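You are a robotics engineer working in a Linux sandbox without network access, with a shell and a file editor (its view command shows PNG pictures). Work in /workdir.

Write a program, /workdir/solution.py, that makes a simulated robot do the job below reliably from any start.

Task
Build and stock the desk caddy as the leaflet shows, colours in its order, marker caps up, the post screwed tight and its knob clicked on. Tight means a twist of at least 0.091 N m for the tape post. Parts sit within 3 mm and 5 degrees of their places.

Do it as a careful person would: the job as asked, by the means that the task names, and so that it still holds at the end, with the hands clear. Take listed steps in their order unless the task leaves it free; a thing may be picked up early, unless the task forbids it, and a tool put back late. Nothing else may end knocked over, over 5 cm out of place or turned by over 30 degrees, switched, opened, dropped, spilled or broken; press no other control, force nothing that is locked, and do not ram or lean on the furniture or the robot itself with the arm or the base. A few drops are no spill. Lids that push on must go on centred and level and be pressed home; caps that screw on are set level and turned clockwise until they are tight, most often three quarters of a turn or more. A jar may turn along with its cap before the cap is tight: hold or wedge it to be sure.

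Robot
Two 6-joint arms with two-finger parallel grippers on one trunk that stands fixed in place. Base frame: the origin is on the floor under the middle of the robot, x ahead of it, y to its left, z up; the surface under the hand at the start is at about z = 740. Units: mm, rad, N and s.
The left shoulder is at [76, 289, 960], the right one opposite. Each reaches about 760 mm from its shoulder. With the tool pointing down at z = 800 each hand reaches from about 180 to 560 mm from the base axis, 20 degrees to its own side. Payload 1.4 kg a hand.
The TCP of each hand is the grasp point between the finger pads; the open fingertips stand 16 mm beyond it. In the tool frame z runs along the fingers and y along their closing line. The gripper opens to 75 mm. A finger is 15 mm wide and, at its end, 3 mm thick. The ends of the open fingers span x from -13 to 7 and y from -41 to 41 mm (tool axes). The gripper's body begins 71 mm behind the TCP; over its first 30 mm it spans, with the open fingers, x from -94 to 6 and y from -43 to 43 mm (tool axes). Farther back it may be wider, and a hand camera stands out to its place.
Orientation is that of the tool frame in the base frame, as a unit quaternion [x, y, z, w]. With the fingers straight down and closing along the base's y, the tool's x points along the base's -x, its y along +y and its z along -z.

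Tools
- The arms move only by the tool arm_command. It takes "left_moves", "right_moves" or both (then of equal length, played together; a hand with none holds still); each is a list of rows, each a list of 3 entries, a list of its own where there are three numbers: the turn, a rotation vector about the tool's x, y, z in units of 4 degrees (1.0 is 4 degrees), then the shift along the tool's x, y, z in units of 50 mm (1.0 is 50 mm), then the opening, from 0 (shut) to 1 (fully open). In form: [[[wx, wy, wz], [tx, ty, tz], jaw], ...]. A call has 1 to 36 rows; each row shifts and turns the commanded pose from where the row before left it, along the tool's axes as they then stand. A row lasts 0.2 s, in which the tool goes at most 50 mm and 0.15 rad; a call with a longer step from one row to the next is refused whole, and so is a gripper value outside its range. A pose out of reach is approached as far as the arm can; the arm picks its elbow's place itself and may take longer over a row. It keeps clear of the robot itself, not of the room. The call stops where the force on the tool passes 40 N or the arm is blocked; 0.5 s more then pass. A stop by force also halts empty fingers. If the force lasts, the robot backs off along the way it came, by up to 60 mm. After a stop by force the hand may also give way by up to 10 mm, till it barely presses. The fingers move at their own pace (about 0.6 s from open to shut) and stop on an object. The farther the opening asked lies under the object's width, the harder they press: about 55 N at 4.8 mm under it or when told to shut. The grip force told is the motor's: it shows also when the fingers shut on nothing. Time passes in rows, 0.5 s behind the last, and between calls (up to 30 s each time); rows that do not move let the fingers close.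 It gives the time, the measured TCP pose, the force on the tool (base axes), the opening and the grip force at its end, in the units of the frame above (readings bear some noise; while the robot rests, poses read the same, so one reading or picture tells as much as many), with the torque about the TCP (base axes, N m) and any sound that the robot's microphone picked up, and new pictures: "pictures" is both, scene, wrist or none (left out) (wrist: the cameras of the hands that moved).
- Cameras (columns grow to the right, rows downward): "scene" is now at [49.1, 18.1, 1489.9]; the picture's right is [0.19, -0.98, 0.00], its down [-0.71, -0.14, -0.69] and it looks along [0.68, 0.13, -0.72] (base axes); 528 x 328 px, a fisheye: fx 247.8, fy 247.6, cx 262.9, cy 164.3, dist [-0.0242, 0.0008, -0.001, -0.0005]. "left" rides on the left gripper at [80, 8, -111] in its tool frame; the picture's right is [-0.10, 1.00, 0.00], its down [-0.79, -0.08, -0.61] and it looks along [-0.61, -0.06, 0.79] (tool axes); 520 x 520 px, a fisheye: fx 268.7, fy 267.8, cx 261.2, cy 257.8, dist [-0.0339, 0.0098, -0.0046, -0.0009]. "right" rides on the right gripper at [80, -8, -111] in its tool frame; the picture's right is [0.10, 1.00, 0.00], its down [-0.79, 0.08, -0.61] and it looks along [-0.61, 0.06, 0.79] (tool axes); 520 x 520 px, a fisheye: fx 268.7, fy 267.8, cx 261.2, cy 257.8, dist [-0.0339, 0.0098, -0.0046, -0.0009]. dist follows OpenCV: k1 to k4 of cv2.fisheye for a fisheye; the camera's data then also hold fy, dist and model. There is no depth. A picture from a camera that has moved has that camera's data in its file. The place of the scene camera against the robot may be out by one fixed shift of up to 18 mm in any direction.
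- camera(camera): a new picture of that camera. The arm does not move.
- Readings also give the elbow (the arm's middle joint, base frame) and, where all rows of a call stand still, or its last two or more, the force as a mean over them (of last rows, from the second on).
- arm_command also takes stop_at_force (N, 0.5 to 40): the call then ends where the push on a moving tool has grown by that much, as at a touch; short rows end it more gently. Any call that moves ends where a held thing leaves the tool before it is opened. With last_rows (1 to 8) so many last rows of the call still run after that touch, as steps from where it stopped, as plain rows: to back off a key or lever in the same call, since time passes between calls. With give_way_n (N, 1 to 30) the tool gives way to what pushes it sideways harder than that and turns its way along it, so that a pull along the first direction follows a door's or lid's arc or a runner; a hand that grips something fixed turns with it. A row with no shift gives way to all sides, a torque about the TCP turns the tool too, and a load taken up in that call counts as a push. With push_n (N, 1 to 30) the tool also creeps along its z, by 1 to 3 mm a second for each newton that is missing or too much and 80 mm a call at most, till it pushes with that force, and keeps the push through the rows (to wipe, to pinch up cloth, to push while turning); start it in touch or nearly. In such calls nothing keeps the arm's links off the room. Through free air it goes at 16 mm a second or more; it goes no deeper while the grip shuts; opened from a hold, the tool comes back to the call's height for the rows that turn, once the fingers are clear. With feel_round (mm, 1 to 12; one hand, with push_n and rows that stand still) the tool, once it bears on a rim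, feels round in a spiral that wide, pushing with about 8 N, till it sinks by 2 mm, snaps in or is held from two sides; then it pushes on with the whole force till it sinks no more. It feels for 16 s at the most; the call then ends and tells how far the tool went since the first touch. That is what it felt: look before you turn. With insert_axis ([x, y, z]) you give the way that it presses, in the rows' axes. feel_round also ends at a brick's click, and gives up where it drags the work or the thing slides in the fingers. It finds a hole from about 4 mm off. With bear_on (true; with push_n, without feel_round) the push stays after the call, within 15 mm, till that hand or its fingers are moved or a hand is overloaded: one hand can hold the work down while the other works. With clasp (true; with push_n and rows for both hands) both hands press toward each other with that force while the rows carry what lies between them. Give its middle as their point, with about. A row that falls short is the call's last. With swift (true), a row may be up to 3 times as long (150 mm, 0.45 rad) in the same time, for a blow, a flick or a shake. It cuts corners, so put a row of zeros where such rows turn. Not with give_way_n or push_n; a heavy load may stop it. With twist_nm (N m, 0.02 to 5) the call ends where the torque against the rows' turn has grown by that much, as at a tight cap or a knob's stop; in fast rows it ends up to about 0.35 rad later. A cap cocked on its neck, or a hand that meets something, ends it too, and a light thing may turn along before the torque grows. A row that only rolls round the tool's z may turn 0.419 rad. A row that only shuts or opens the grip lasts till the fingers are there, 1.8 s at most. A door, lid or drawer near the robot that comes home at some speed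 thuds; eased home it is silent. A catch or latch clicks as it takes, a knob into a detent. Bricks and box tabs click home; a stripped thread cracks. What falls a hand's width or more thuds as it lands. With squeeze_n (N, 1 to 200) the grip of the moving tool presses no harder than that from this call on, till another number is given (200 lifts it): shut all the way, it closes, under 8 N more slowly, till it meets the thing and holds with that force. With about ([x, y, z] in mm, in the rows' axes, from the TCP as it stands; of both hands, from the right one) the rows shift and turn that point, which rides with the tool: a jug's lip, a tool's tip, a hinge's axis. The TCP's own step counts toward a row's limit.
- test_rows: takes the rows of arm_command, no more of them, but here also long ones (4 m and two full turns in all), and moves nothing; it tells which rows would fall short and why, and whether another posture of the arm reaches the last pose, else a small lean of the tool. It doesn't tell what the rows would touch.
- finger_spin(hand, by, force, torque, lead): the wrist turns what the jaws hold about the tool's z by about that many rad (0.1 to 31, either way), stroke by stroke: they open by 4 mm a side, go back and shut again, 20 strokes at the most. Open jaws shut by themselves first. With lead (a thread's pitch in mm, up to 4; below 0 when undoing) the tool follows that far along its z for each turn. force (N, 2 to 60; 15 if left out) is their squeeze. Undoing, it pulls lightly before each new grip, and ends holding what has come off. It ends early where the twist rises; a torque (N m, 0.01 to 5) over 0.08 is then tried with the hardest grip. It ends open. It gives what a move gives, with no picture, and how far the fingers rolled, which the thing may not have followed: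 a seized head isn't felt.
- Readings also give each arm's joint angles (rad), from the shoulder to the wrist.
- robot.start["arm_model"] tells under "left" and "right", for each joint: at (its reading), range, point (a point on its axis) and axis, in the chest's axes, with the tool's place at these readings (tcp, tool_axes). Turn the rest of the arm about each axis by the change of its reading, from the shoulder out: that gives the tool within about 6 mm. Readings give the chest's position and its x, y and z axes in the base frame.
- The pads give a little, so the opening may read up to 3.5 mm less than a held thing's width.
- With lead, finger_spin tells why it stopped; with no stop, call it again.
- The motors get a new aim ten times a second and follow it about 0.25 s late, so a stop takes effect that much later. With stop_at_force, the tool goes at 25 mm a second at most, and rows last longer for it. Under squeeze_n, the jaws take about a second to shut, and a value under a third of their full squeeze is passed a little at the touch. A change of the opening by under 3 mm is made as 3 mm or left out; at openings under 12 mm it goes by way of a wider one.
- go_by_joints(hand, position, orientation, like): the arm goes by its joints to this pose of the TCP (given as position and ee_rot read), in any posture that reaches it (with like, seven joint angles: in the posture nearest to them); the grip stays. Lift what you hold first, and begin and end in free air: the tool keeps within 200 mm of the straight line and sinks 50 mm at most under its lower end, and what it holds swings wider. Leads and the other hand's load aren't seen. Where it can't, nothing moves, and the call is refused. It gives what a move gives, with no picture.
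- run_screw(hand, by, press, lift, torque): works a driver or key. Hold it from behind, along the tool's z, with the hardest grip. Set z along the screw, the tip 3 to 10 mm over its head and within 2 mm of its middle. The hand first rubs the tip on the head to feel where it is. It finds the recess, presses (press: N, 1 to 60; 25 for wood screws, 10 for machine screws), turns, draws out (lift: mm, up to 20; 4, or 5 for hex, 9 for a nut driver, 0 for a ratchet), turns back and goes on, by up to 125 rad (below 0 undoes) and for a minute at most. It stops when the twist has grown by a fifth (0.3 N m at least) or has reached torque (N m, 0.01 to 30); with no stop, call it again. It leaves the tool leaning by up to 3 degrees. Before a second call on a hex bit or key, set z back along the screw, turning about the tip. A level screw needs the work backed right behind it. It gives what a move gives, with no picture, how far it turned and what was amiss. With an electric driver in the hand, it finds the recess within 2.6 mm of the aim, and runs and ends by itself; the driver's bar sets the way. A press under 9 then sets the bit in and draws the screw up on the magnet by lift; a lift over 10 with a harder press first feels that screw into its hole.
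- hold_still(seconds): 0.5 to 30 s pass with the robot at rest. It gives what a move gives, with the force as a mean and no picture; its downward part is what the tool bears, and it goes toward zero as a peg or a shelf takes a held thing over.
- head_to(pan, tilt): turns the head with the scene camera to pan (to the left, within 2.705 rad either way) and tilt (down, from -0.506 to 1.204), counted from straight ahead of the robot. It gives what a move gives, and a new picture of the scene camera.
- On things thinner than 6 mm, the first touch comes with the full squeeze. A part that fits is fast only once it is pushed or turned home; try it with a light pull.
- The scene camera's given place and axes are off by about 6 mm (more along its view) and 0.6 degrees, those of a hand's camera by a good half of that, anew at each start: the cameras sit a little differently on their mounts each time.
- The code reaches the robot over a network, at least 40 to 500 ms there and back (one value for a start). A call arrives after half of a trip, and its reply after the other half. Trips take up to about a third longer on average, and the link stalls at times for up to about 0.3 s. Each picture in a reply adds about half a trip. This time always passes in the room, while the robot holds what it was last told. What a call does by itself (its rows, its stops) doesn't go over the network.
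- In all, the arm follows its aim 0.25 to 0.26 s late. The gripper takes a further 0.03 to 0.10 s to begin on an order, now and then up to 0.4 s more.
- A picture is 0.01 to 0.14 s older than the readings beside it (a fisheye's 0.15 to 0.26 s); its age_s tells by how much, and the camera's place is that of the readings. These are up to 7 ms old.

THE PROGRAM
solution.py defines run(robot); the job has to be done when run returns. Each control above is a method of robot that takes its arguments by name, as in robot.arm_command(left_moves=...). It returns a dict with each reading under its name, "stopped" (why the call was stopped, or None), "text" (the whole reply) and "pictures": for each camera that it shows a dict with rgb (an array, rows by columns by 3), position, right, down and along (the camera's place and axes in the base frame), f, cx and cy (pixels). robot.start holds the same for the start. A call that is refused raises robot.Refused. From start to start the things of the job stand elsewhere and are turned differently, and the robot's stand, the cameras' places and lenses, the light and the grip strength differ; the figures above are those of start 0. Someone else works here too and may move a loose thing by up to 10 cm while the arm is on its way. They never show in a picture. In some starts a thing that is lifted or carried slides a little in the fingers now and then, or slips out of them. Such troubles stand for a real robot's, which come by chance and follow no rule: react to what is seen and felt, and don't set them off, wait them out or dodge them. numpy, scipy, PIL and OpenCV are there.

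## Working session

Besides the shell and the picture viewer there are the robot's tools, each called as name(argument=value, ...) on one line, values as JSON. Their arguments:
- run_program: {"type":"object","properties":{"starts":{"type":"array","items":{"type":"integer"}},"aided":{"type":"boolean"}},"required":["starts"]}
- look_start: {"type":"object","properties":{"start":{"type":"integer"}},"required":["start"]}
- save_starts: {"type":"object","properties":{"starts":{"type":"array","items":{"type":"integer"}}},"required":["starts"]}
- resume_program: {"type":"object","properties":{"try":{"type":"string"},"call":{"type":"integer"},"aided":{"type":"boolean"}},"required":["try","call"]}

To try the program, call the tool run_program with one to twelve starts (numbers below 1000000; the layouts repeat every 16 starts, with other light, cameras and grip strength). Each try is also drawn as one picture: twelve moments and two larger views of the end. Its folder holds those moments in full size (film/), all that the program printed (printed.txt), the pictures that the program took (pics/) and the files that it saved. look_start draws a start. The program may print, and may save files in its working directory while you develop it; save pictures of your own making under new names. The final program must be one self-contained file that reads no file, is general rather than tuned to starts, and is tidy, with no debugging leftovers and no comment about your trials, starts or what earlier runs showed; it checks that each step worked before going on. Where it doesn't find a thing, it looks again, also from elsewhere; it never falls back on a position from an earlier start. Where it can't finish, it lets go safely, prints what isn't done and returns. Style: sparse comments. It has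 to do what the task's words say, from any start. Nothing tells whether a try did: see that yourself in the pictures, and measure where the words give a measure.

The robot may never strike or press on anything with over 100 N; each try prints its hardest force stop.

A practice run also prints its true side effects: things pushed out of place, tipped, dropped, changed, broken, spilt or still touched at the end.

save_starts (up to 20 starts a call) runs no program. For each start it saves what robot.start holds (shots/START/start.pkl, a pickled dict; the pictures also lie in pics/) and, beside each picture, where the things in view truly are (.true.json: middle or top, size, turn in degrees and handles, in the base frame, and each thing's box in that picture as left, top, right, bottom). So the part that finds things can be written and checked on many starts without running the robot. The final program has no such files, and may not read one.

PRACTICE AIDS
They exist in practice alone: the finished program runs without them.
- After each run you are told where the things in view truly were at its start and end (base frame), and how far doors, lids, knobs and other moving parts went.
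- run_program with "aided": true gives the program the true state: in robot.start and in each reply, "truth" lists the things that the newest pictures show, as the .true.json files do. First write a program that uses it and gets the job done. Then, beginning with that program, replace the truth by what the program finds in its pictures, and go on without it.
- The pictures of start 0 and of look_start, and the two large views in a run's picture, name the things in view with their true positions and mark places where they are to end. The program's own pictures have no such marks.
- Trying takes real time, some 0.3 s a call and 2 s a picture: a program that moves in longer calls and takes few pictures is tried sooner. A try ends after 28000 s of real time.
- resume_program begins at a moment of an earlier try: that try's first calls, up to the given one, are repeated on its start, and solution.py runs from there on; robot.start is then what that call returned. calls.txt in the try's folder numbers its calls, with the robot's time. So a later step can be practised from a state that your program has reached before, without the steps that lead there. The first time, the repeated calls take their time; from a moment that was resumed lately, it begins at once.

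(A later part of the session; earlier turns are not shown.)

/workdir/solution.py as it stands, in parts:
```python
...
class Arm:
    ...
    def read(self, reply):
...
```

run_program(starts=[300,301,302,303,304,305,306,307,308,309,310,311])

```text
start 300: the program ran to its end; ended at 1515 s after 785 calls; force stops 0; side effects: none; picture: runs/049_start300/film.png
truly, at the start (base frame, mm): caddy base middle [467.0, 129.0, 753.0], turned -99.0 degrees; long caddy wall middle [297.0, 164.0, 772.0], turned -90.0 degrees; long caddy wall middle [339.0, 164.0, 772.0], turned -90.0 degrees; caddy cross wall middle [574.0, 472.0, 777.0], turned -27.0 degrees; caddy cross wall middle [556.0, 438.0, 777.0], turned -27.0 degrees; caddy cross wall middle [539.0, 404.0, 777.0], turned -27.0 degrees; caddy cross wall middle [522.0, 370.0, 777.0], turned -27.0 degrees; marker plate middle [315.0, 489.0, 748.0], turned 155.0 degrees; red felt marker middle [512.0, -199.0, 805.0], turned -96.0 degrees; blue felt marker middle [521.0, -108.0, 805.0], turned -96.0 degrees; green felt marker middle [517.0, -153.0, 805.0], turned -96.0 degrees; yellow memo block middle [346.0, 336.0, 779.0], turned 64.0 degrees; pink memo block middle [422.0, 421.0, 779.0], turned 11.0 degrees; purple tape roll middle [330.0, -302.0, 747.0], turned 13.0 degrees; orange tape roll middle [319.0, -94.0, 747.0], turned -61.0 degrees; black tape roll middle [428.0, -182.0, 747.0], turned 136.0 degrees
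truly, at the end (base frame, mm): caddy base middle [467.0, 129.0, 753.0], turned -99.0 degrees; long caddy wall middle [448.0, 171.0, 775.0], turned -99.0 degrees; long caddy wall middle [498.0, 162.0, 775.0], turned -99.0 degrees; caddy cross wall middle [459.0, 86.0, 787.0], turned -9.0 degrees; caddy cross wall middle [476.0, 190.0, 787.0], turned -9.0 degrees; caddy cross wall middle [481.0, 218.0, 787.0], turned -9.0 degrees; caddy cross wall middle [486.0, 247.0, 787.0], turned -9.0 degrees; marker plate middle [468.0, 139.0, 806.0], turned 81.0 degrees; red felt marker middle [473.0, 170.0, 815.0], turned -129.0 degrees; blue felt marker middle [468.0, 139.0, 816.0], turned -114.0 degrees; green felt marker middle [463.0, 107.0, 815.0], turned -129.0 degrees; yellow memo block middle [482.0, 233.0, 793.0], turned 80.0 degrees; pink memo block middle [478.0, 203.0, 793.0], turned 81.0 degrees; purple tape roll middle [449.0, 24.0, 761.0], turned -56.0 degrees; orange tape roll middle [449.0, 25.0, 776.0], turned -73.0 degrees; black tape roll middle [450.0, 25.0, 791.0], turned -22.0 degrees
The caddy is built and stocked.

start 301: the program ran to its end; ended at 1630 s after 792 calls; force stops 0; side effects: none; picture: runs/049_start301/film.png
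truly, at the start (base frame, mm): caddy base middle [470.0, -36.0, 753.0], turned -95.0 degrees; long caddy wall middle [311.0, 0.0, 772.0], turned -105.0 degrees; long caddy wall middle [351.0, -11.0, 772.0], turned -105.0 degrees; caddy cross wall middle [506.0, 322.0, 777.0], turned -20.0 degrees; caddy cross wall middle [493.0, 286.0, 777.0], turned -20.0 degrees; caddy cross wall middle [480.0, 250.0, 777.0], turned -20.0 degrees; caddy cross wall middle [467.0, 215.0, 777.0], turned -20.0 degrees; marker plate middle [304.0, 196.0, 748.0], turned 120.0 degrees; red felt marker middle [500.0, -315.0, 805.0], turned -84.0 degrees; blue felt marker middle [491.0, -223.0, 805.0], turned -84.0 degrees; green felt marker middle [496.0, -269.0, 805.0], turned -84.0 degrees; yellow memo block middle [327.0, 391.0, 779.0], turned 177.0 degrees; pink memo block middle [471.0, 137.0, 779.0], turned 93.0 degrees; purple tape roll middle [435.0, -416.0, 747.0], turned 69.0 degrees; orange tape roll middle [346.0, -177.0, 747.0], turned 179.0 degrees; black tape roll middle [275.0, -279.0, 747.0], turned 70.0 degrees
truly, at the end (base frame, mm): caddy base middle [470.0, -36.0, 753.0], turned -96.0 degrees; long caddy wall middle [449.0, 4.0, 775.0], turned -96.0 degrees; long caddy wall middle [499.0, -1.0, 775.0], turned -96.0 degrees; caddy cross wall middle [481.0, 83.0, 787.0], turned -6.0 degrees; caddy cross wall middle [479.0, 54.0, 787.0], turned -6.0 degrees; caddy cross wall middle [476.0, 26.0, 787.0], turned -6.0 degrees; caddy cross wall middle [465.0, -80.0, 787.0], turned -5.0 degrees; marker plate middle [471.0, -28.0, 806.0], turned 85.0 degrees; red felt marker middle [474.0, 4.0, 816.0], turned 10.0 degrees; blue felt marker middle [471.0, -28.0, 816.0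], turned -20.0 degrees; green felt marker middle [468.0, -61.0, 815.0], turned -36.0 degrees; yellow memo block middle [479.0, 70.0, 793.0], turned -95.0 degrees; pink memo block middle [476.0, 40.0, 793.0], turned 84.0 degrees; purple tape roll middle [459.0, -141.0, 761.0], turned 136.0 degrees; orange tape roll middle [460.0, -141.0, 776.0], turned 116.0 degrees; black tape roll middle [460.0, -142.0, 791.0], turned 36.0 degrees
The caddy is built and stocked.

start 302: the program ran to its end; ended at 1317 s after 759 calls; force stops 0; side effects: none; picture: runs/049_start302/film.png
truly, at the start (base frame, mm): caddy base middle [464.0, 97.0, 753.0], turned -101.0 degrees; long caddy wall middle [298.0, 74.0, 772.0], turned -85.0 degrees; long caddy wall middle [340.0, 77.0, 772.0], turned -85.0 degrees; caddy cross wall middle [519.0, 412.0, 777.0], turned -38.0 degrees; caddy cross wall middle [496.0, 382.0, 777.0], turned -38.0 degrees; caddy cross wall middle [473.0, 353.0, 777.0], turned -38.0 degrees; caddy cross wall middle [449.0, 323.0, 777.0], turned -38.0 degrees; marker plate middle [329.0, 405.0, 748.0], turned -171.0 degrees; red felt marker middle [496.0, -200.0, 805.0], turned -101.0 degrees; blue felt marker middle [513.0, -110.0, 805.0], turned -101.0 degrees; green felt marker middle [504.0, -155.0, 805.0], turned -101.0 degrees; yellow memo block middle [339.0, 230.0, 779.0], turned 161.0 degrees; pink memo block middle [255.0, 282.0, 779.0], turned 170.0 degrees; purple tape roll middle [345.0, -190.0, 747.0], turned 10.0 degrees; orange tape roll middle [413.0, -197.0, 747.0], turned -175.0 degrees; black tape roll middle [397.0, -118.0, 747.0], turned 152.0 degrees
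truly, at the end (base frame, mm): caddy base middle [464.0, 99.0, 753.0], turned -102.0 degrees; long caddy wall middle [447.0, 141.0, 775.0], turned -102.0 degrees; caddy cross wall middle [488.0, 215.0, 787.0], turned -12.0 degrees; caddy cross wall middle [482.0, 187.0, 787.0], turned -12.0 degrees; caddy cross wall middle [476.0, 158.0, 787.0], turned -12.0 degrees; caddy cross wall middle [454.0, 55.0, 787.0], turned -12.0 degrees; marker plate middle [465.0, 107.0, 806.0], turned 78.0 degrees; red felt marker middle [472.0, 138.0, 815.0], turned -147.0 degrees; blue felt marker middle [466.0, 107.0, 815.0], turned -117.0 degrees; green felt marker middle [458.0, 76.0, 815.0], turned -176.0 degrees; yellow memo block middle [485.0, 201.0, 793.0], turned 78.0 degrees; pink memo block middle [479.0, 173.0, 793.0], turned 78.0 degrees; purple tape roll middle [442.0, -6.0, 761.0], turned -47.0 degrees; orange tape roll middle [443.0, -5.0, 776.0], turned 53.0 degrees; black tape roll middle [441.0, -6.0, 791.0], turned 30.0 degrees; white tape roll middle [442.0, -5.0, 806.0], turned 27.0 degrees
The caddy is built and stocked.

start 303: the program ran to its end; ended at 1463 s after 774 calls; force stops 0; side effects: none; picture: runs/049_start303/film.png
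truly, at the start (base frame, mm): caddy base middle [424.0, 68.0, 753.0], turned -87.0 degrees; long caddy wall middle [244.0, 157.0, 772.0], turned -91.0 degrees; long caddy wall middle [286.0, 157.0, 772.0], turned -91.0 degrees; caddy cross wall middle [439.0, 368.0, 777.0], turned -9.0 degrees; caddy cross wall middle [433.0, 331.0, 777.0], turned -9.0 degrees; caddy cross wall middle [427.0, 293.0, 777.0], turned -9.0 degrees; caddy cross wall middle [421.0, 255.0, 777.0], turned -9.0 degrees; marker plate middle [307.0, 376.0, 748.0], turned 88.0 degrees; red felt marker middle [439.0, -235.0, 805.0], turned -86.0 degrees; blue felt marker middle [433.0, -143.0, 805.0], turned -86.0 degrees; green felt marker middle [436.0, -189.0, 805.0], turned -86.0 degrees; yellow memo block middle [217.0, 304.0, 779.0], turned 131.0 degrees; pink memo block middle [534.0, 297.0, 779.0], turned -103.0 degrees; purple tape roll middle [233.0, -322.0, 747.0], turned -95.0 degrees; orange tape roll middle [214.0, -194.0, 747.0], turned -89.0 degrees; black tape roll middle [361.0, -171.0, 747.0], turned 171.0 degrees
truly, at the end (base frame, mm): caddy base middle [421.0, 65.0, 753.0], turned -88.0 degrees; long caddy wall middle [395.0, 101.0, 775.0], turned -88.0 degrees; caddy cross wall middle [416.0, 184.0, 787.0], turned 2.0 degrees; caddy cross wall middle [417.0, 155.0, 787.0], turned 2.0 degrees; caddy cross wall middle [418.0, 125.0, 787.0], turned 2.0 degrees; caddy cross wall middle [423.0, 20.0, 787.0], turned 2.0 degrees; marker plate middle [420.0, 73.0, 806.0], turned -88.0 degrees; red felt marker middle [419.0, 105.0, 815.0], turned -132.0 degrees; blue felt marker middle [420.0, 73.0, 815.0], turned -148.0 degrees; green felt marker middle [422.0, 42.0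, 816.0], turned -147.0 degrees; yellow memo block middle [415.0, 170.0, 793.0], turned 93.0 degrees; pink memo block middle [416.0, 140.0, 793.0], turned 93.0 degrees; purple tape roll middle [426.0, -42.0, 761.0], turned -77.0 degrees; orange tape roll middle [425.0, -41.0, 776.0], turned -133.0 degrees; black tape roll middle [426.0, -42.0, 791.0], turned 54.0 degrees; white tape roll middle [426.0, -41.0, 806.0], turned 131.0 degrees
The caddy is built and stocked.

start 304: the program ran to its end; ended at 1449 s after 777 calls; force stops 0; side effects: none; picture: runs/049_start304/film.png
truly, at the start (base frame, mm): caddy base middle [405.0, -30.0, 753.0], turned -88.0 degrees; long caddy wall middle [249.0, -31.0, 772.0], turned -103.0 degrees; long caddy wall middle [290.0, -40.0, 772.0], turned -103.0 degrees; caddy cross wall middle [461.0, 276.0, 777.0], turned -4.0 degrees; caddy cross wall middle [459.0, 238.0, 777.0], turned -4.0 degrees; caddy cross wall middle [456.0, 200.0, 777.0], turned -4.0 degrees; caddy cross wall middle [454.0, 162.0, 777.0], turned -4.0 degrees; marker plate middle [402.0, 345.0, 748.0], turned 175.0 degrees; red felt marker middle [480.0, -366.0, 805.0], turned -90.0 degrees; blue felt marker middle [480.0, -274.0, 805.0], turned -90.0 degrees; green felt marker middle [480.0, -320.0, 805.0], turned -90.0 degrees; yellow memo block middle [327.0, -243.0, 779.0], turned 116.0 degrees; pink memo block middle [298.0, 149.0, 779.0], turned -121.0 degrees; purple tape roll middle [396.0, -462.0, 747.0], turned 147.0 degrees; orange tape roll middle [396.0, -242.0, 747.0], turned -128.0 degrees; black tape roll middle [314.0, -467.0, 747.0], turned 156.0 degrees
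truly, at the end (base frame, mm): caddy base middle [404.0, -32.0, 753.0], turned -89.0 degrees; long caddy wall middle [378.0, 4.0, 775.0], turned -89.0 degrees; long caddy wall middle [429.0, 6.0, 776.0], turned -89.0 degrees; caddy cross wall middle [405.0, -77.0, 787.0], turned 1.0 degrees; caddy cross wall middle [403.0, 29.0, 787.0], turned 2.0 degrees; caddy cross wall middle [402.0, 58.0, 787.0], turned 2.0 degrees; caddy cross wall middle [401.0, 87.0, 787.0], turned 1.0 degrees; marker plate middle [405.0, -24.0, 806.0], turned 92.0 degrees; red felt marker middle [404.0, 7.0, 816.0], turned -28.0 degrees; blue felt marker middle [405.0, -23.0, 815.0], turned 31.0 degrees; green felt marker middle [406.0, -56.0, 816.0], turned -14.0 degrees; yellow memo block middle [400.0, 71.0, 793.0], turned -88.0 degrees; pink memo block middle [401.0, 45.0, 793.0], turned 92.0 degrees; purple tape roll middle [406.0, -139.0, 761.0], turned 75.0 degrees; orange tape roll middle [407.0, -138.0, 776.0], turned 158.0 degrees; black tape roll middle [407.0, -139.0, 791.0], turned 107.0 degrees
The caddy is built and stocked.

start 305: the program ran to its end; ended at 1648 s after 805 calls; force stops 0; side effects: none; picture: runs/049_start305/film.png
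truly, at the start (base frame, mm): caddy base middle [481.0, 1.0, 753.0], turned -80.0 degrees; long caddy wall middle [297.0, -19.0, 772.0], turned -94.0 degrees; long caddy wall middle [339.0, -22.0, 772.0], turned -94.0 degrees; caddy cross wall middle [566.0, 337.0, 777.0], turned -3.0 degrees; caddy cross wall middle [564.0, 299.0, 777.0], turned -3.0 degrees; caddy cross wall middle [562.0, 261.0, 777.0], turned -3.0 degrees; caddy cross wall middle [560.0, 224.0, 777.0], turned -3.0 degrees; marker plate middle [412.0, 301.0, 748.0], turned -134.0 degrees; red felt marker middle [580.0, -332.0, 805.0], turned -83.0 degrees; blue felt marker middle [569.0, -241.0, 805.0], turned -83.0 degrees; green felt marker middle [574.0, -287.0, 805.0], turned -83.0 degrees; yellow memo block middle [359.0, 166.0, 779.0], turned 26.0 degrees; pink memo block middle [533.0, 424.0, 779.0], turned -16.0 degrees; purple tape roll middle [317.0, -311.0, 747.0], turned 131.0 degrees; orange tape roll middle [372.0, -419.0, 747.0], turned 98.0 degrees; black tape roll middle [410.0, -351.0, 747.0], turned -91.0 degrees
truly, at the end (base frame, mm): caddy base middle [480.0, -3.0, 753.0], turned -81.0 degrees; long caddy wall middle [449.0, 30.0, 775.0], turned -81.0 degrees; long caddy wall middle [499.0, 38.0, 776.0], turned -81.0 degrees; caddy cross wall middle [462.0, 115.0, 787.0], turned 9.0 degrees; caddy cross wall middle [466.0, 86.0, 787.0], turned 9.0 degrees; caddy cross wall middle [471.0, 58.0, 787.0], turned 9.0 degrees; caddy cross wall middle [487.0, -47.0, 787.0], turned 9.0 degrees; marker plate middle [479.0, 5.0, 806.0], turned 98.0 degrees; red felt marker middle [475.0, 37.0, 815.0], turned -6.0 degrees; blue felt marker middle [479.0, 6.0, 815.0], turned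 -6.0 degrees; green felt marker middle [485.0, -27.0, 815.0], turned -51.0 degrees; yellow memo block middle [463.0, 100.0, 793.0], turned -81.0 degrees; pink memo block middle [467.0, 73.0, 793.0], turned -81.0 degrees; purple tape roll middle [496.0, -108.0, 761.0], turned 64.0 degrees; orange tape roll middle [496.0, -108.0, 776.0], turned 91.0 degrees; black tape roll middle [496.0, -108.0, 791.0], turned -174.0 degrees
The caddy is built and stocked.

start 306: the program ran to its end; ended at 1468 s after 799 calls; force stops 0; side effects: none; picture: runs/049_start306/film.png
truly, at the start (base frame, mm): caddy base middle [425.0, -135.0, 753.0], turned -87.0 degrees; long caddy wall middle [258.0, -142.0, 772.0], turned -106.0 degrees; long caddy wall middle [299.0, -154.0, 772.0], turned -106.0 degrees; caddy cross wall middle [443.0, 231.0, 777.0], turned -2.0 degrees; caddy cross wall middle [441.0, 193.0, 777.0], turned -2.0 degrees; caddy cross wall middle [439.0, 155.0, 777.0], turned -2.0 degrees; caddy cross wall middle [438.0, 117.0, 777.0], turned -2.0 degrees; marker plate middle [264.0, 151.0, 748.0], turned 106.0 degrees; red felt marker middle [438.0, -428.0, 805.0], turned -93.0 degrees; blue felt marker middle [443.0, -336.0, 805.0], turned -93.0 degrees; green felt marker middle [440.0, -382.0, 805.0], turned -93.0 degrees; yellow memo block middle [268.0, 318.0, 779.0], turned 156.0 degrees; pink memo block middle [536.0, 304.0, 779.0], turned 8.0 degrees; purple tape roll middle [210.0, -386.0, 747.0], turned -43.0 degrees; orange tape roll middle [281.0, -314.0, 747.0], turned 179.0 degrees; black tape roll middle [300.0, -515.0, 747.0], turned -139.0 degrees
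truly, at the end (base frame, mm): caddy base middle [423.0, -136.0, 753.0], turned -88.0 degrees; long caddy wall middle [397.0, -100.0, 775.0], turned -88.0 degrees; long caddy wall middle [447.0, -98.0, 775.0], turned -88.0 degrees; caddy cross wall middle [425.0, -181.0, 787.0], turned -178.0 degrees; caddy cross wall middle [421.0, -75.0, 787.0], turned 2.0 degrees; caddy cross wall middle [420.0, -47.0, 787.0], turned 2.0 degrees; caddy cross wall middle [419.0, -17.0, 787.0], turned 2.0 degrees; marker plate middle [423.0, -129.0, 806.0], turned 92.0 degrees; red felt marker middle [423.0, -97.0, 816.0], turned 77.0 degrees; blue felt marker middle [423.0, -129.0, 815.0], turned -88.0 degrees; green felt marker middle [425.0, -161.0, 815.0], turned 107.0 degrees; yellow memo block middle [419.0, -32.0, 793.0], turned 92.0 degrees; pink memo block middle [421.0, -61.0, 793.0], turned -88.0 degrees; purple tape roll middle [426.0, -242.0, 761.0], turned -72.0 degrees; orange tape roll middle [427.0, -243.0, 776.0], turned 138.0 degrees; black tape roll middle [427.0, -243.0, 791.0], turned -138.0 degrees
The caddy is built and stocked.

start 307: the program ran to its end; ended at 1402 s after 770 calls; force stops 0; side effects: none; picture: runs/049_start307/film.png
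truly, at the start (base frame, mm): caddy base middle [529.0, 76.0, 753.0], turned -104.0 degrees; long caddy wall middle [336.0, 41.0, 772.0], turned -72.0 degrees; long caddy wall middle [376.0, 54.0, 772.0], turned -72.0 degrees; caddy cross wall middle [494.0, 394.0, 777.0], turned 7.0 degrees; caddy cross wall middle [498.0, 357.0, 777.0], turned 7.0 degrees; caddy cross wall middle [503.0, 319.0, 777.0], turned 7.0 degrees; caddy cross wall middle [507.0, 281.0, 777.0], turned 7.0 degrees; marker plate middle [375.0, 381.0, 748.0], turned -77.0 degrees; red felt marker middle [558.0, -209.0, 805.0], turned -93.0 degrees; blue felt marker middle [563.0, -117.0, 805.0], turned -93.0 degrees; green felt marker middle [561.0, -163.0, 805.0], turned -93.0 degrees; yellow memo block middle [542.0, 464.0, 779.0], turned 6.0 degrees; pink memo block middle [390.0, 278.0, 779.0], turned -154.0 degrees; purple tape roll middle [476.0, -136.0, 747.0], turned 105.0 degrees; orange tape roll middle [379.0, -117.0, 747.0], turned 34.0 degrees; black tape roll middle [544.0, -336.0, 747.0], turned -42.0 degrees
truly, at the end (base frame, mm): caddy base middle [537.0, 81.0, 753.0], turned -105.0 degrees; long caddy wall middle [523.0, 124.0, 775.0], turned -105.0 degrees; long caddy wall middle [571.0, 110.0, 775.0], turned -105.0 degrees; caddy cross wall middle [568.0, 196.0, 787.0], turned -15.0 degrees; caddy cross wall middle [560.0, 168.0, 787.0], turned -15.0 degrees; caddy cross wall middle [553.0, 140.0, 787.0], turned -15.0 degrees; caddy cross wall middle [525.0, 38.0, 787.0], turned -15.0 degrees; marker plate middle [539.0, 88.0, 806.0], turned -105.0 degrees; red felt marker middle [547.0, 120.0, 815.0], turned -105.0 degrees; blue felt marker middle [539.0, 89.0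, 816.0], turned -120.0 degrees; green felt marker middle [530.0, 57.0, 815.0], turned -30.0 degrees; yellow memo block middle [563.0, 182.0, 793.0], turned -105.0 degrees; pink memo block middle [557.0, 155.0, 793.0], turned -106.0 degrees; purple tape roll middle [509.0, -21.0, 761.0], turned 133.0 degrees; orange tape roll middle [509.0, -21.0, 776.0], turned 66.0 degrees; black tape roll middle [509.0, -21.0, 791.0], turned -12.0 degrees
The caddy is built and stocked.

start 308: the program ran to its end; ended at 1503 s after 815 calls; force stops 0; side effects: none; picture: runs/049_start308/film.png
truly, at the start (base frame, mm): caddy base middle [473.0, 23.0, 753.0], turned -76.0 degrees; long caddy wall middle [305.0, 50.0, 772.0], turned -84.0 degrees; long caddy wall middle [346.0, 55.0, 772.0], turned -84.0 degrees; caddy cross wall middle [499.0, 388.0, 777.0], turned 4.0 degrees; caddy cross wall middle [502.0, 350.0, 777.0], turned 4.0 degrees; caddy cross wall middle [505.0, 312.0, 777.0], turned 4.0 degrees; caddy cross wall middle [507.0, 275.0, 777.0], turned 4.0 degrees; marker plate middle [329.0, 331.0, 748.0], turned -155.0 degrees; red felt marker middle [499.0, -262.0, 805.0], turned -97.0 degrees; blue felt marker middle [511.0, -171.0, 805.0], turned -97.0 degrees; green felt marker middle [505.0, -216.0, 805.0], turned -97.0 degrees; yellow memo block middle [600.0, 333.0, 779.0], turned 58.0 degrees; pink memo block middle [323.0, 201.0, 779.0], turned 88.0 degrees; purple tape roll middle [724.0, -217.0, 747.0], turned 99.0 degrees; orange tape roll middle [375.0, -244.0, 747.0], turned -53.0 degrees; black tape roll middle [275.0, -138.0, 747.0], turned -121.0 degrees
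truly, at the end (base frame, mm): caddy base middle [469.0, 19.0, 753.0], turned -78.0 degrees; long caddy wall middle [437.0, 51.0, 775.0], turned -78.0 degrees; long caddy wall middle [486.0, 61.0, 776.0], turned -78.0 degrees; caddy cross wall middle [445.0, 136.0, 787.0], turned 12.0 degrees; caddy cross wall middle [451.0, 107.0, 787.0], turned 12.0 degrees; caddy cross wall middle [457.0, 79.0, 787.0], turned 12.0 degrees; caddy cross wall middle [478.0, -24.0, 787.0], turned 12.0 degrees; marker plate middle [467.0, 28.0, 806.0], turned 102.0 degrees; red felt marker middle [461.0, 59.0, 815.0], turned 40.0 degrees; blue felt marker middle [467.0, 28.0, 815.0], turned -153.0 degrees; green felt marker middle [474.0, -3.0, 815.0], turned -138.0 degrees; yellow memo block middle [447.0, 123.0, 793.0], turned -78.0 degrees; pink memo block middle [453.0, 92.0, 793.0], turned 102.0 degrees; purple tape roll middle [490.0, -85.0, 761.0], turned 102.0 degrees; orange tape roll middle [490.0, -85.0, 776.0], turned -42.0 degrees; black tape roll middle [490.0, -85.0, 791.0], turned -29.0 degrees
The caddy is built and stocked.

start 309: the program ran to its end; ended at 1730 s after 818 calls; force stops 0; side effects: none; picture: runs/049_start309/film.png
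truly, at the start (base frame, mm): caddy base middle [487.0, 33.0, 753.0], turned -83.0 degrees; long caddy wall middle [317.0, 101.0, 772.0], turned -96.0 degrees; long caddy wall middle [359.0, 96.0, 772.0], turned -96.0 degrees; caddy cross wall middle [560.0, 366.0, 777.0], turned 10.0 degrees; caddy cross wall middle [566.0, 328.0, 777.0], turned 10.0 degrees; caddy cross wall middle [573.0, 291.0, 777.0], turned 10.0 degrees; caddy cross wall middle [579.0, 254.0, 777.0], turned 10.0 degrees; marker plate middle [389.0, 292.0, 748.0], turned 51.0 degrees; red felt marker middle [411.0, -251.0, 805.0], turned -103.0 degrees; blue felt marker middle [432.0, -161.0, 805.0], turned -103.0 degrees; green felt marker middle [422.0, -206.0, 805.0], turned -103.0 degrees; yellow memo block middle [298.0, 263.0, 779.0], turned 20.0 degrees; pink memo block middle [323.0, 394.0, 779.0], turned 65.0 degrees; purple tape roll middle [397.0, -329.0, 747.0], turned 179.0 degrees; orange tape roll middle [590.0, -306.0, 747.0], turned 111.0 degrees; black tape roll middle [315.0, -243.0, 747.0], turned -81.0 degrees
truly, at the end (base frame, mm): caddy base middle [489.0, 33.0, 753.0], turned -83.0 degrees; long caddy wall middle [459.0, 67.0, 775.0], turned -82.0 degrees; long caddy wall middle [509.0, 74.0, 776.0], turned -82.0 degrees; caddy cross wall middle [495.0, -11.0, 787.0], turned 8.0 degrees; caddy cross wall middle [481.0, 94.0, 787.0], turned 8.0 degrees; caddy cross wall middle [477.0, 123.0, 787.0], turned 8.0 degrees; caddy cross wall middle [473.0, 152.0, 787.0], turned 8.0 degrees; marker plate middle [489.0, 42.0, 806.0], turned -82.0 degrees; red felt marker middle [484.0, 74.0, 815.0], turned -157.0 degrees; blue felt marker middle [489.0, 42.0, 816.0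], turned -158.0 degrees; green felt marker middle [493.0, 11.0, 816.0], turned -143.0 degrees; yellow memo block middle [475.0, 139.0, 793.0], turned -82.0 degrees; pink memo block middle [478.0, 109.0, 793.0], turned -82.0 degrees; purple tape roll middle [502.0, -72.0, 761.0], turned 156.0 degrees; orange tape roll middle [502.0, -71.0, 776.0], turned 121.0 degrees; black tape roll middle [503.0, -72.0, 791.0], turned 121.0 degrees
The caddy is built and stocked.

start 310: the program ran to its end; ended at 1506 s after 831 calls; force stops 0; side effects: none; picture: runs/049_start310/film.png
truly, at the start (base frame, mm): caddy base middle [485.0, 98.0, 753.0], turned -83.0 degrees; long caddy wall middle [290.0, 133.0, 772.0], turned -79.0 degrees; long caddy wall middle [331.0, 141.0, 772.0], turned -79.0 degrees; caddy cross wall middle [414.0, 409.0, 777.0], turned 27.0 degrees; caddy cross wall middle [431.0, 375.0, 777.0], turned 27.0 degrees; caddy cross wall middle [449.0, 341.0, 777.0], turned 27.0 degrees; caddy cross wall middle [466.0, 307.0, 777.0], turned 27.0 degrees; marker plate middle [291.0, 461.0, 748.0], turned -31.0 degrees; red felt marker middle [530.0, -216.0, 805.0], turned -90.0 degrees; blue felt marker middle [530.0, -124.0, 805.0], turned -90.0 degrees; green felt marker middle [530.0, -170.0, 805.0], turned -90.0 degrees; yellow memo block middle [310.0, 306.0, 779.0], turned -141.0 degrees; pink memo block middle [636.0, 432.0, 779.0], turned -93.0 degrees; purple tape roll middle [354.0, -86.0, 747.0], turned 179.0 degrees; orange tape roll middle [281.0, -94.0, 747.0], turned 48.0 degrees; black tape roll middle [656.0, -209.0, 747.0], turned -94.0 degrees
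truly, at the end (base frame, mm): caddy base middle [482.0, 96.0, 753.0], turned -84.0 degrees; long caddy wall middle [454.0, 131.0, 775.0], turned -84.0 degrees; caddy cross wall middle [488.0, 52.0, 787.0], turned 6.0 degrees; caddy cross wall middle [476.0, 157.0, 787.0], turned 6.0 degrees; caddy cross wall middle [473.0, 186.0, 787.0], turned 6.0 degrees; caddy cross wall middle [470.0, 215.0, 787.0], turned 6.0 degrees; marker plate middle [482.0, 105.0, 806.0], turned -84.0 degrees; red felt marker middle [479.0, 136.0, 815.0], turned 6.0 degrees; blue felt marker middle [483.0, 106.0, 815.0], turned -114.0 degrees; green felt marker middle [486.0, 73.0, 816.0], turned -129.0 degrees; yellow memo block middle [472.0, 200.0, 793.0], turned -84.0 degrees; pink memo block middle [475.0, 170.0, 793.0], turned -84.0 degrees; purple tape roll middle [494.0, -10.0, 761.0], turned -175.0 degrees; orange tape roll middle [495.0, -9.0, 776.0], turned -5.0 degrees; black tape roll middle [494.0, -9.0, 791.0], turned -150.0 degrees; white tape roll middle [494.0, -9.0, 806.0], turned -170.0 degrees
The caddy is built and stocked.

start 311: the program ran to its end; ended at 1745 s after 823 calls; force stops 0; side effects: none; picture: runs/049_start311/film.png
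truly, at the start (base frame, mm): caddy base middle [544.0, -81.0, 753.0], turned -87.0 degrees; long caddy wall middle [367.0, 44.0, 772.0], turned -98.0 degrees; long caddy wall middle [409.0, 38.0, 772.0], turned -98.0 degrees; caddy cross wall middle [549.0, 266.0, 777.0], turned -3.0 degrees; caddy cross wall middle [547.0, 228.0, 777.0], turned -3.0 degrees; caddy cross wall middle [545.0, 190.0, 777.0], turned -3.0 degrees; caddy cross wall middle [544.0, 152.0, 777.0], turned -3.0 degrees; marker plate middle [647.0, 325.0, 748.0], turned 90.0 degrees; red felt marker middle [551.0, -367.0, 805.0], turned -78.0 degrees; blue felt marker middle [532.0, -277.0, 805.0], turned -78.0 degrees; green felt marker middle [542.0, -322.0, 805.0], turned -78.0 degrees; yellow memo block middle [455.0, 193.0, 779.0], turned 136.0 degrees; pink memo block middle [305.0, 233.0, 779.0], turned -168.0 degrees; purple tape roll middle [313.0, -372.0, 747.0], turned 59.0 degrees; orange tape roll middle [426.0, -177.0, 747.0], turned -135.0 degrees; black tape roll middle [355.0, -293.0, 747.0], turned 63.0 degrees
truly, at the end (base frame, mm): caddy base middle [544.0, -79.0, 753.0], turned -87.0 degrees; long caddy wall middle [517.0, -43.0, 775.0], turned -87.0 degrees; long caddy wall middle [567.0, -40.0, 776.0], turned -87.0 degrees; caddy cross wall middle [546.0, -123.0, 787.0], turned -177.0 degrees; caddy cross wall middle [541.0, -18.0, 787.0], turned 3.0 degrees; caddy cross wall middle [540.0, 11.0, 787.0], turned 3.0 degrees; caddy cross wall middle [538.0, 40.0, 787.0], turned 3.0 degrees; marker plate middle [545.0, -71.0, 806.0], turned -87.0 degrees; red felt marker middle [543.0, -38.0, 815.0], turned 32.0 degrees; blue felt marker middle [545.0, -71.0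, 816.0], turned -12.0 degrees; green felt marker middle [547.0, -102.0, 815.0], turned -12.0 degrees; yellow memo block middle [537.0, 26.0, 793.0], turned 93.0 degrees; pink memo block middle [538.0, -4.0, 793.0], turned 93.0 degrees; purple tape roll middle [548.0, -186.0, 761.0], turned -13.0 degrees; orange tape roll middle [549.0, -185.0, 776.0], turned -177.0 degrees; black tape roll middle [549.0, -185.0, 791.0], turned -174.0 degrees
The caddy is built and stocked.
```

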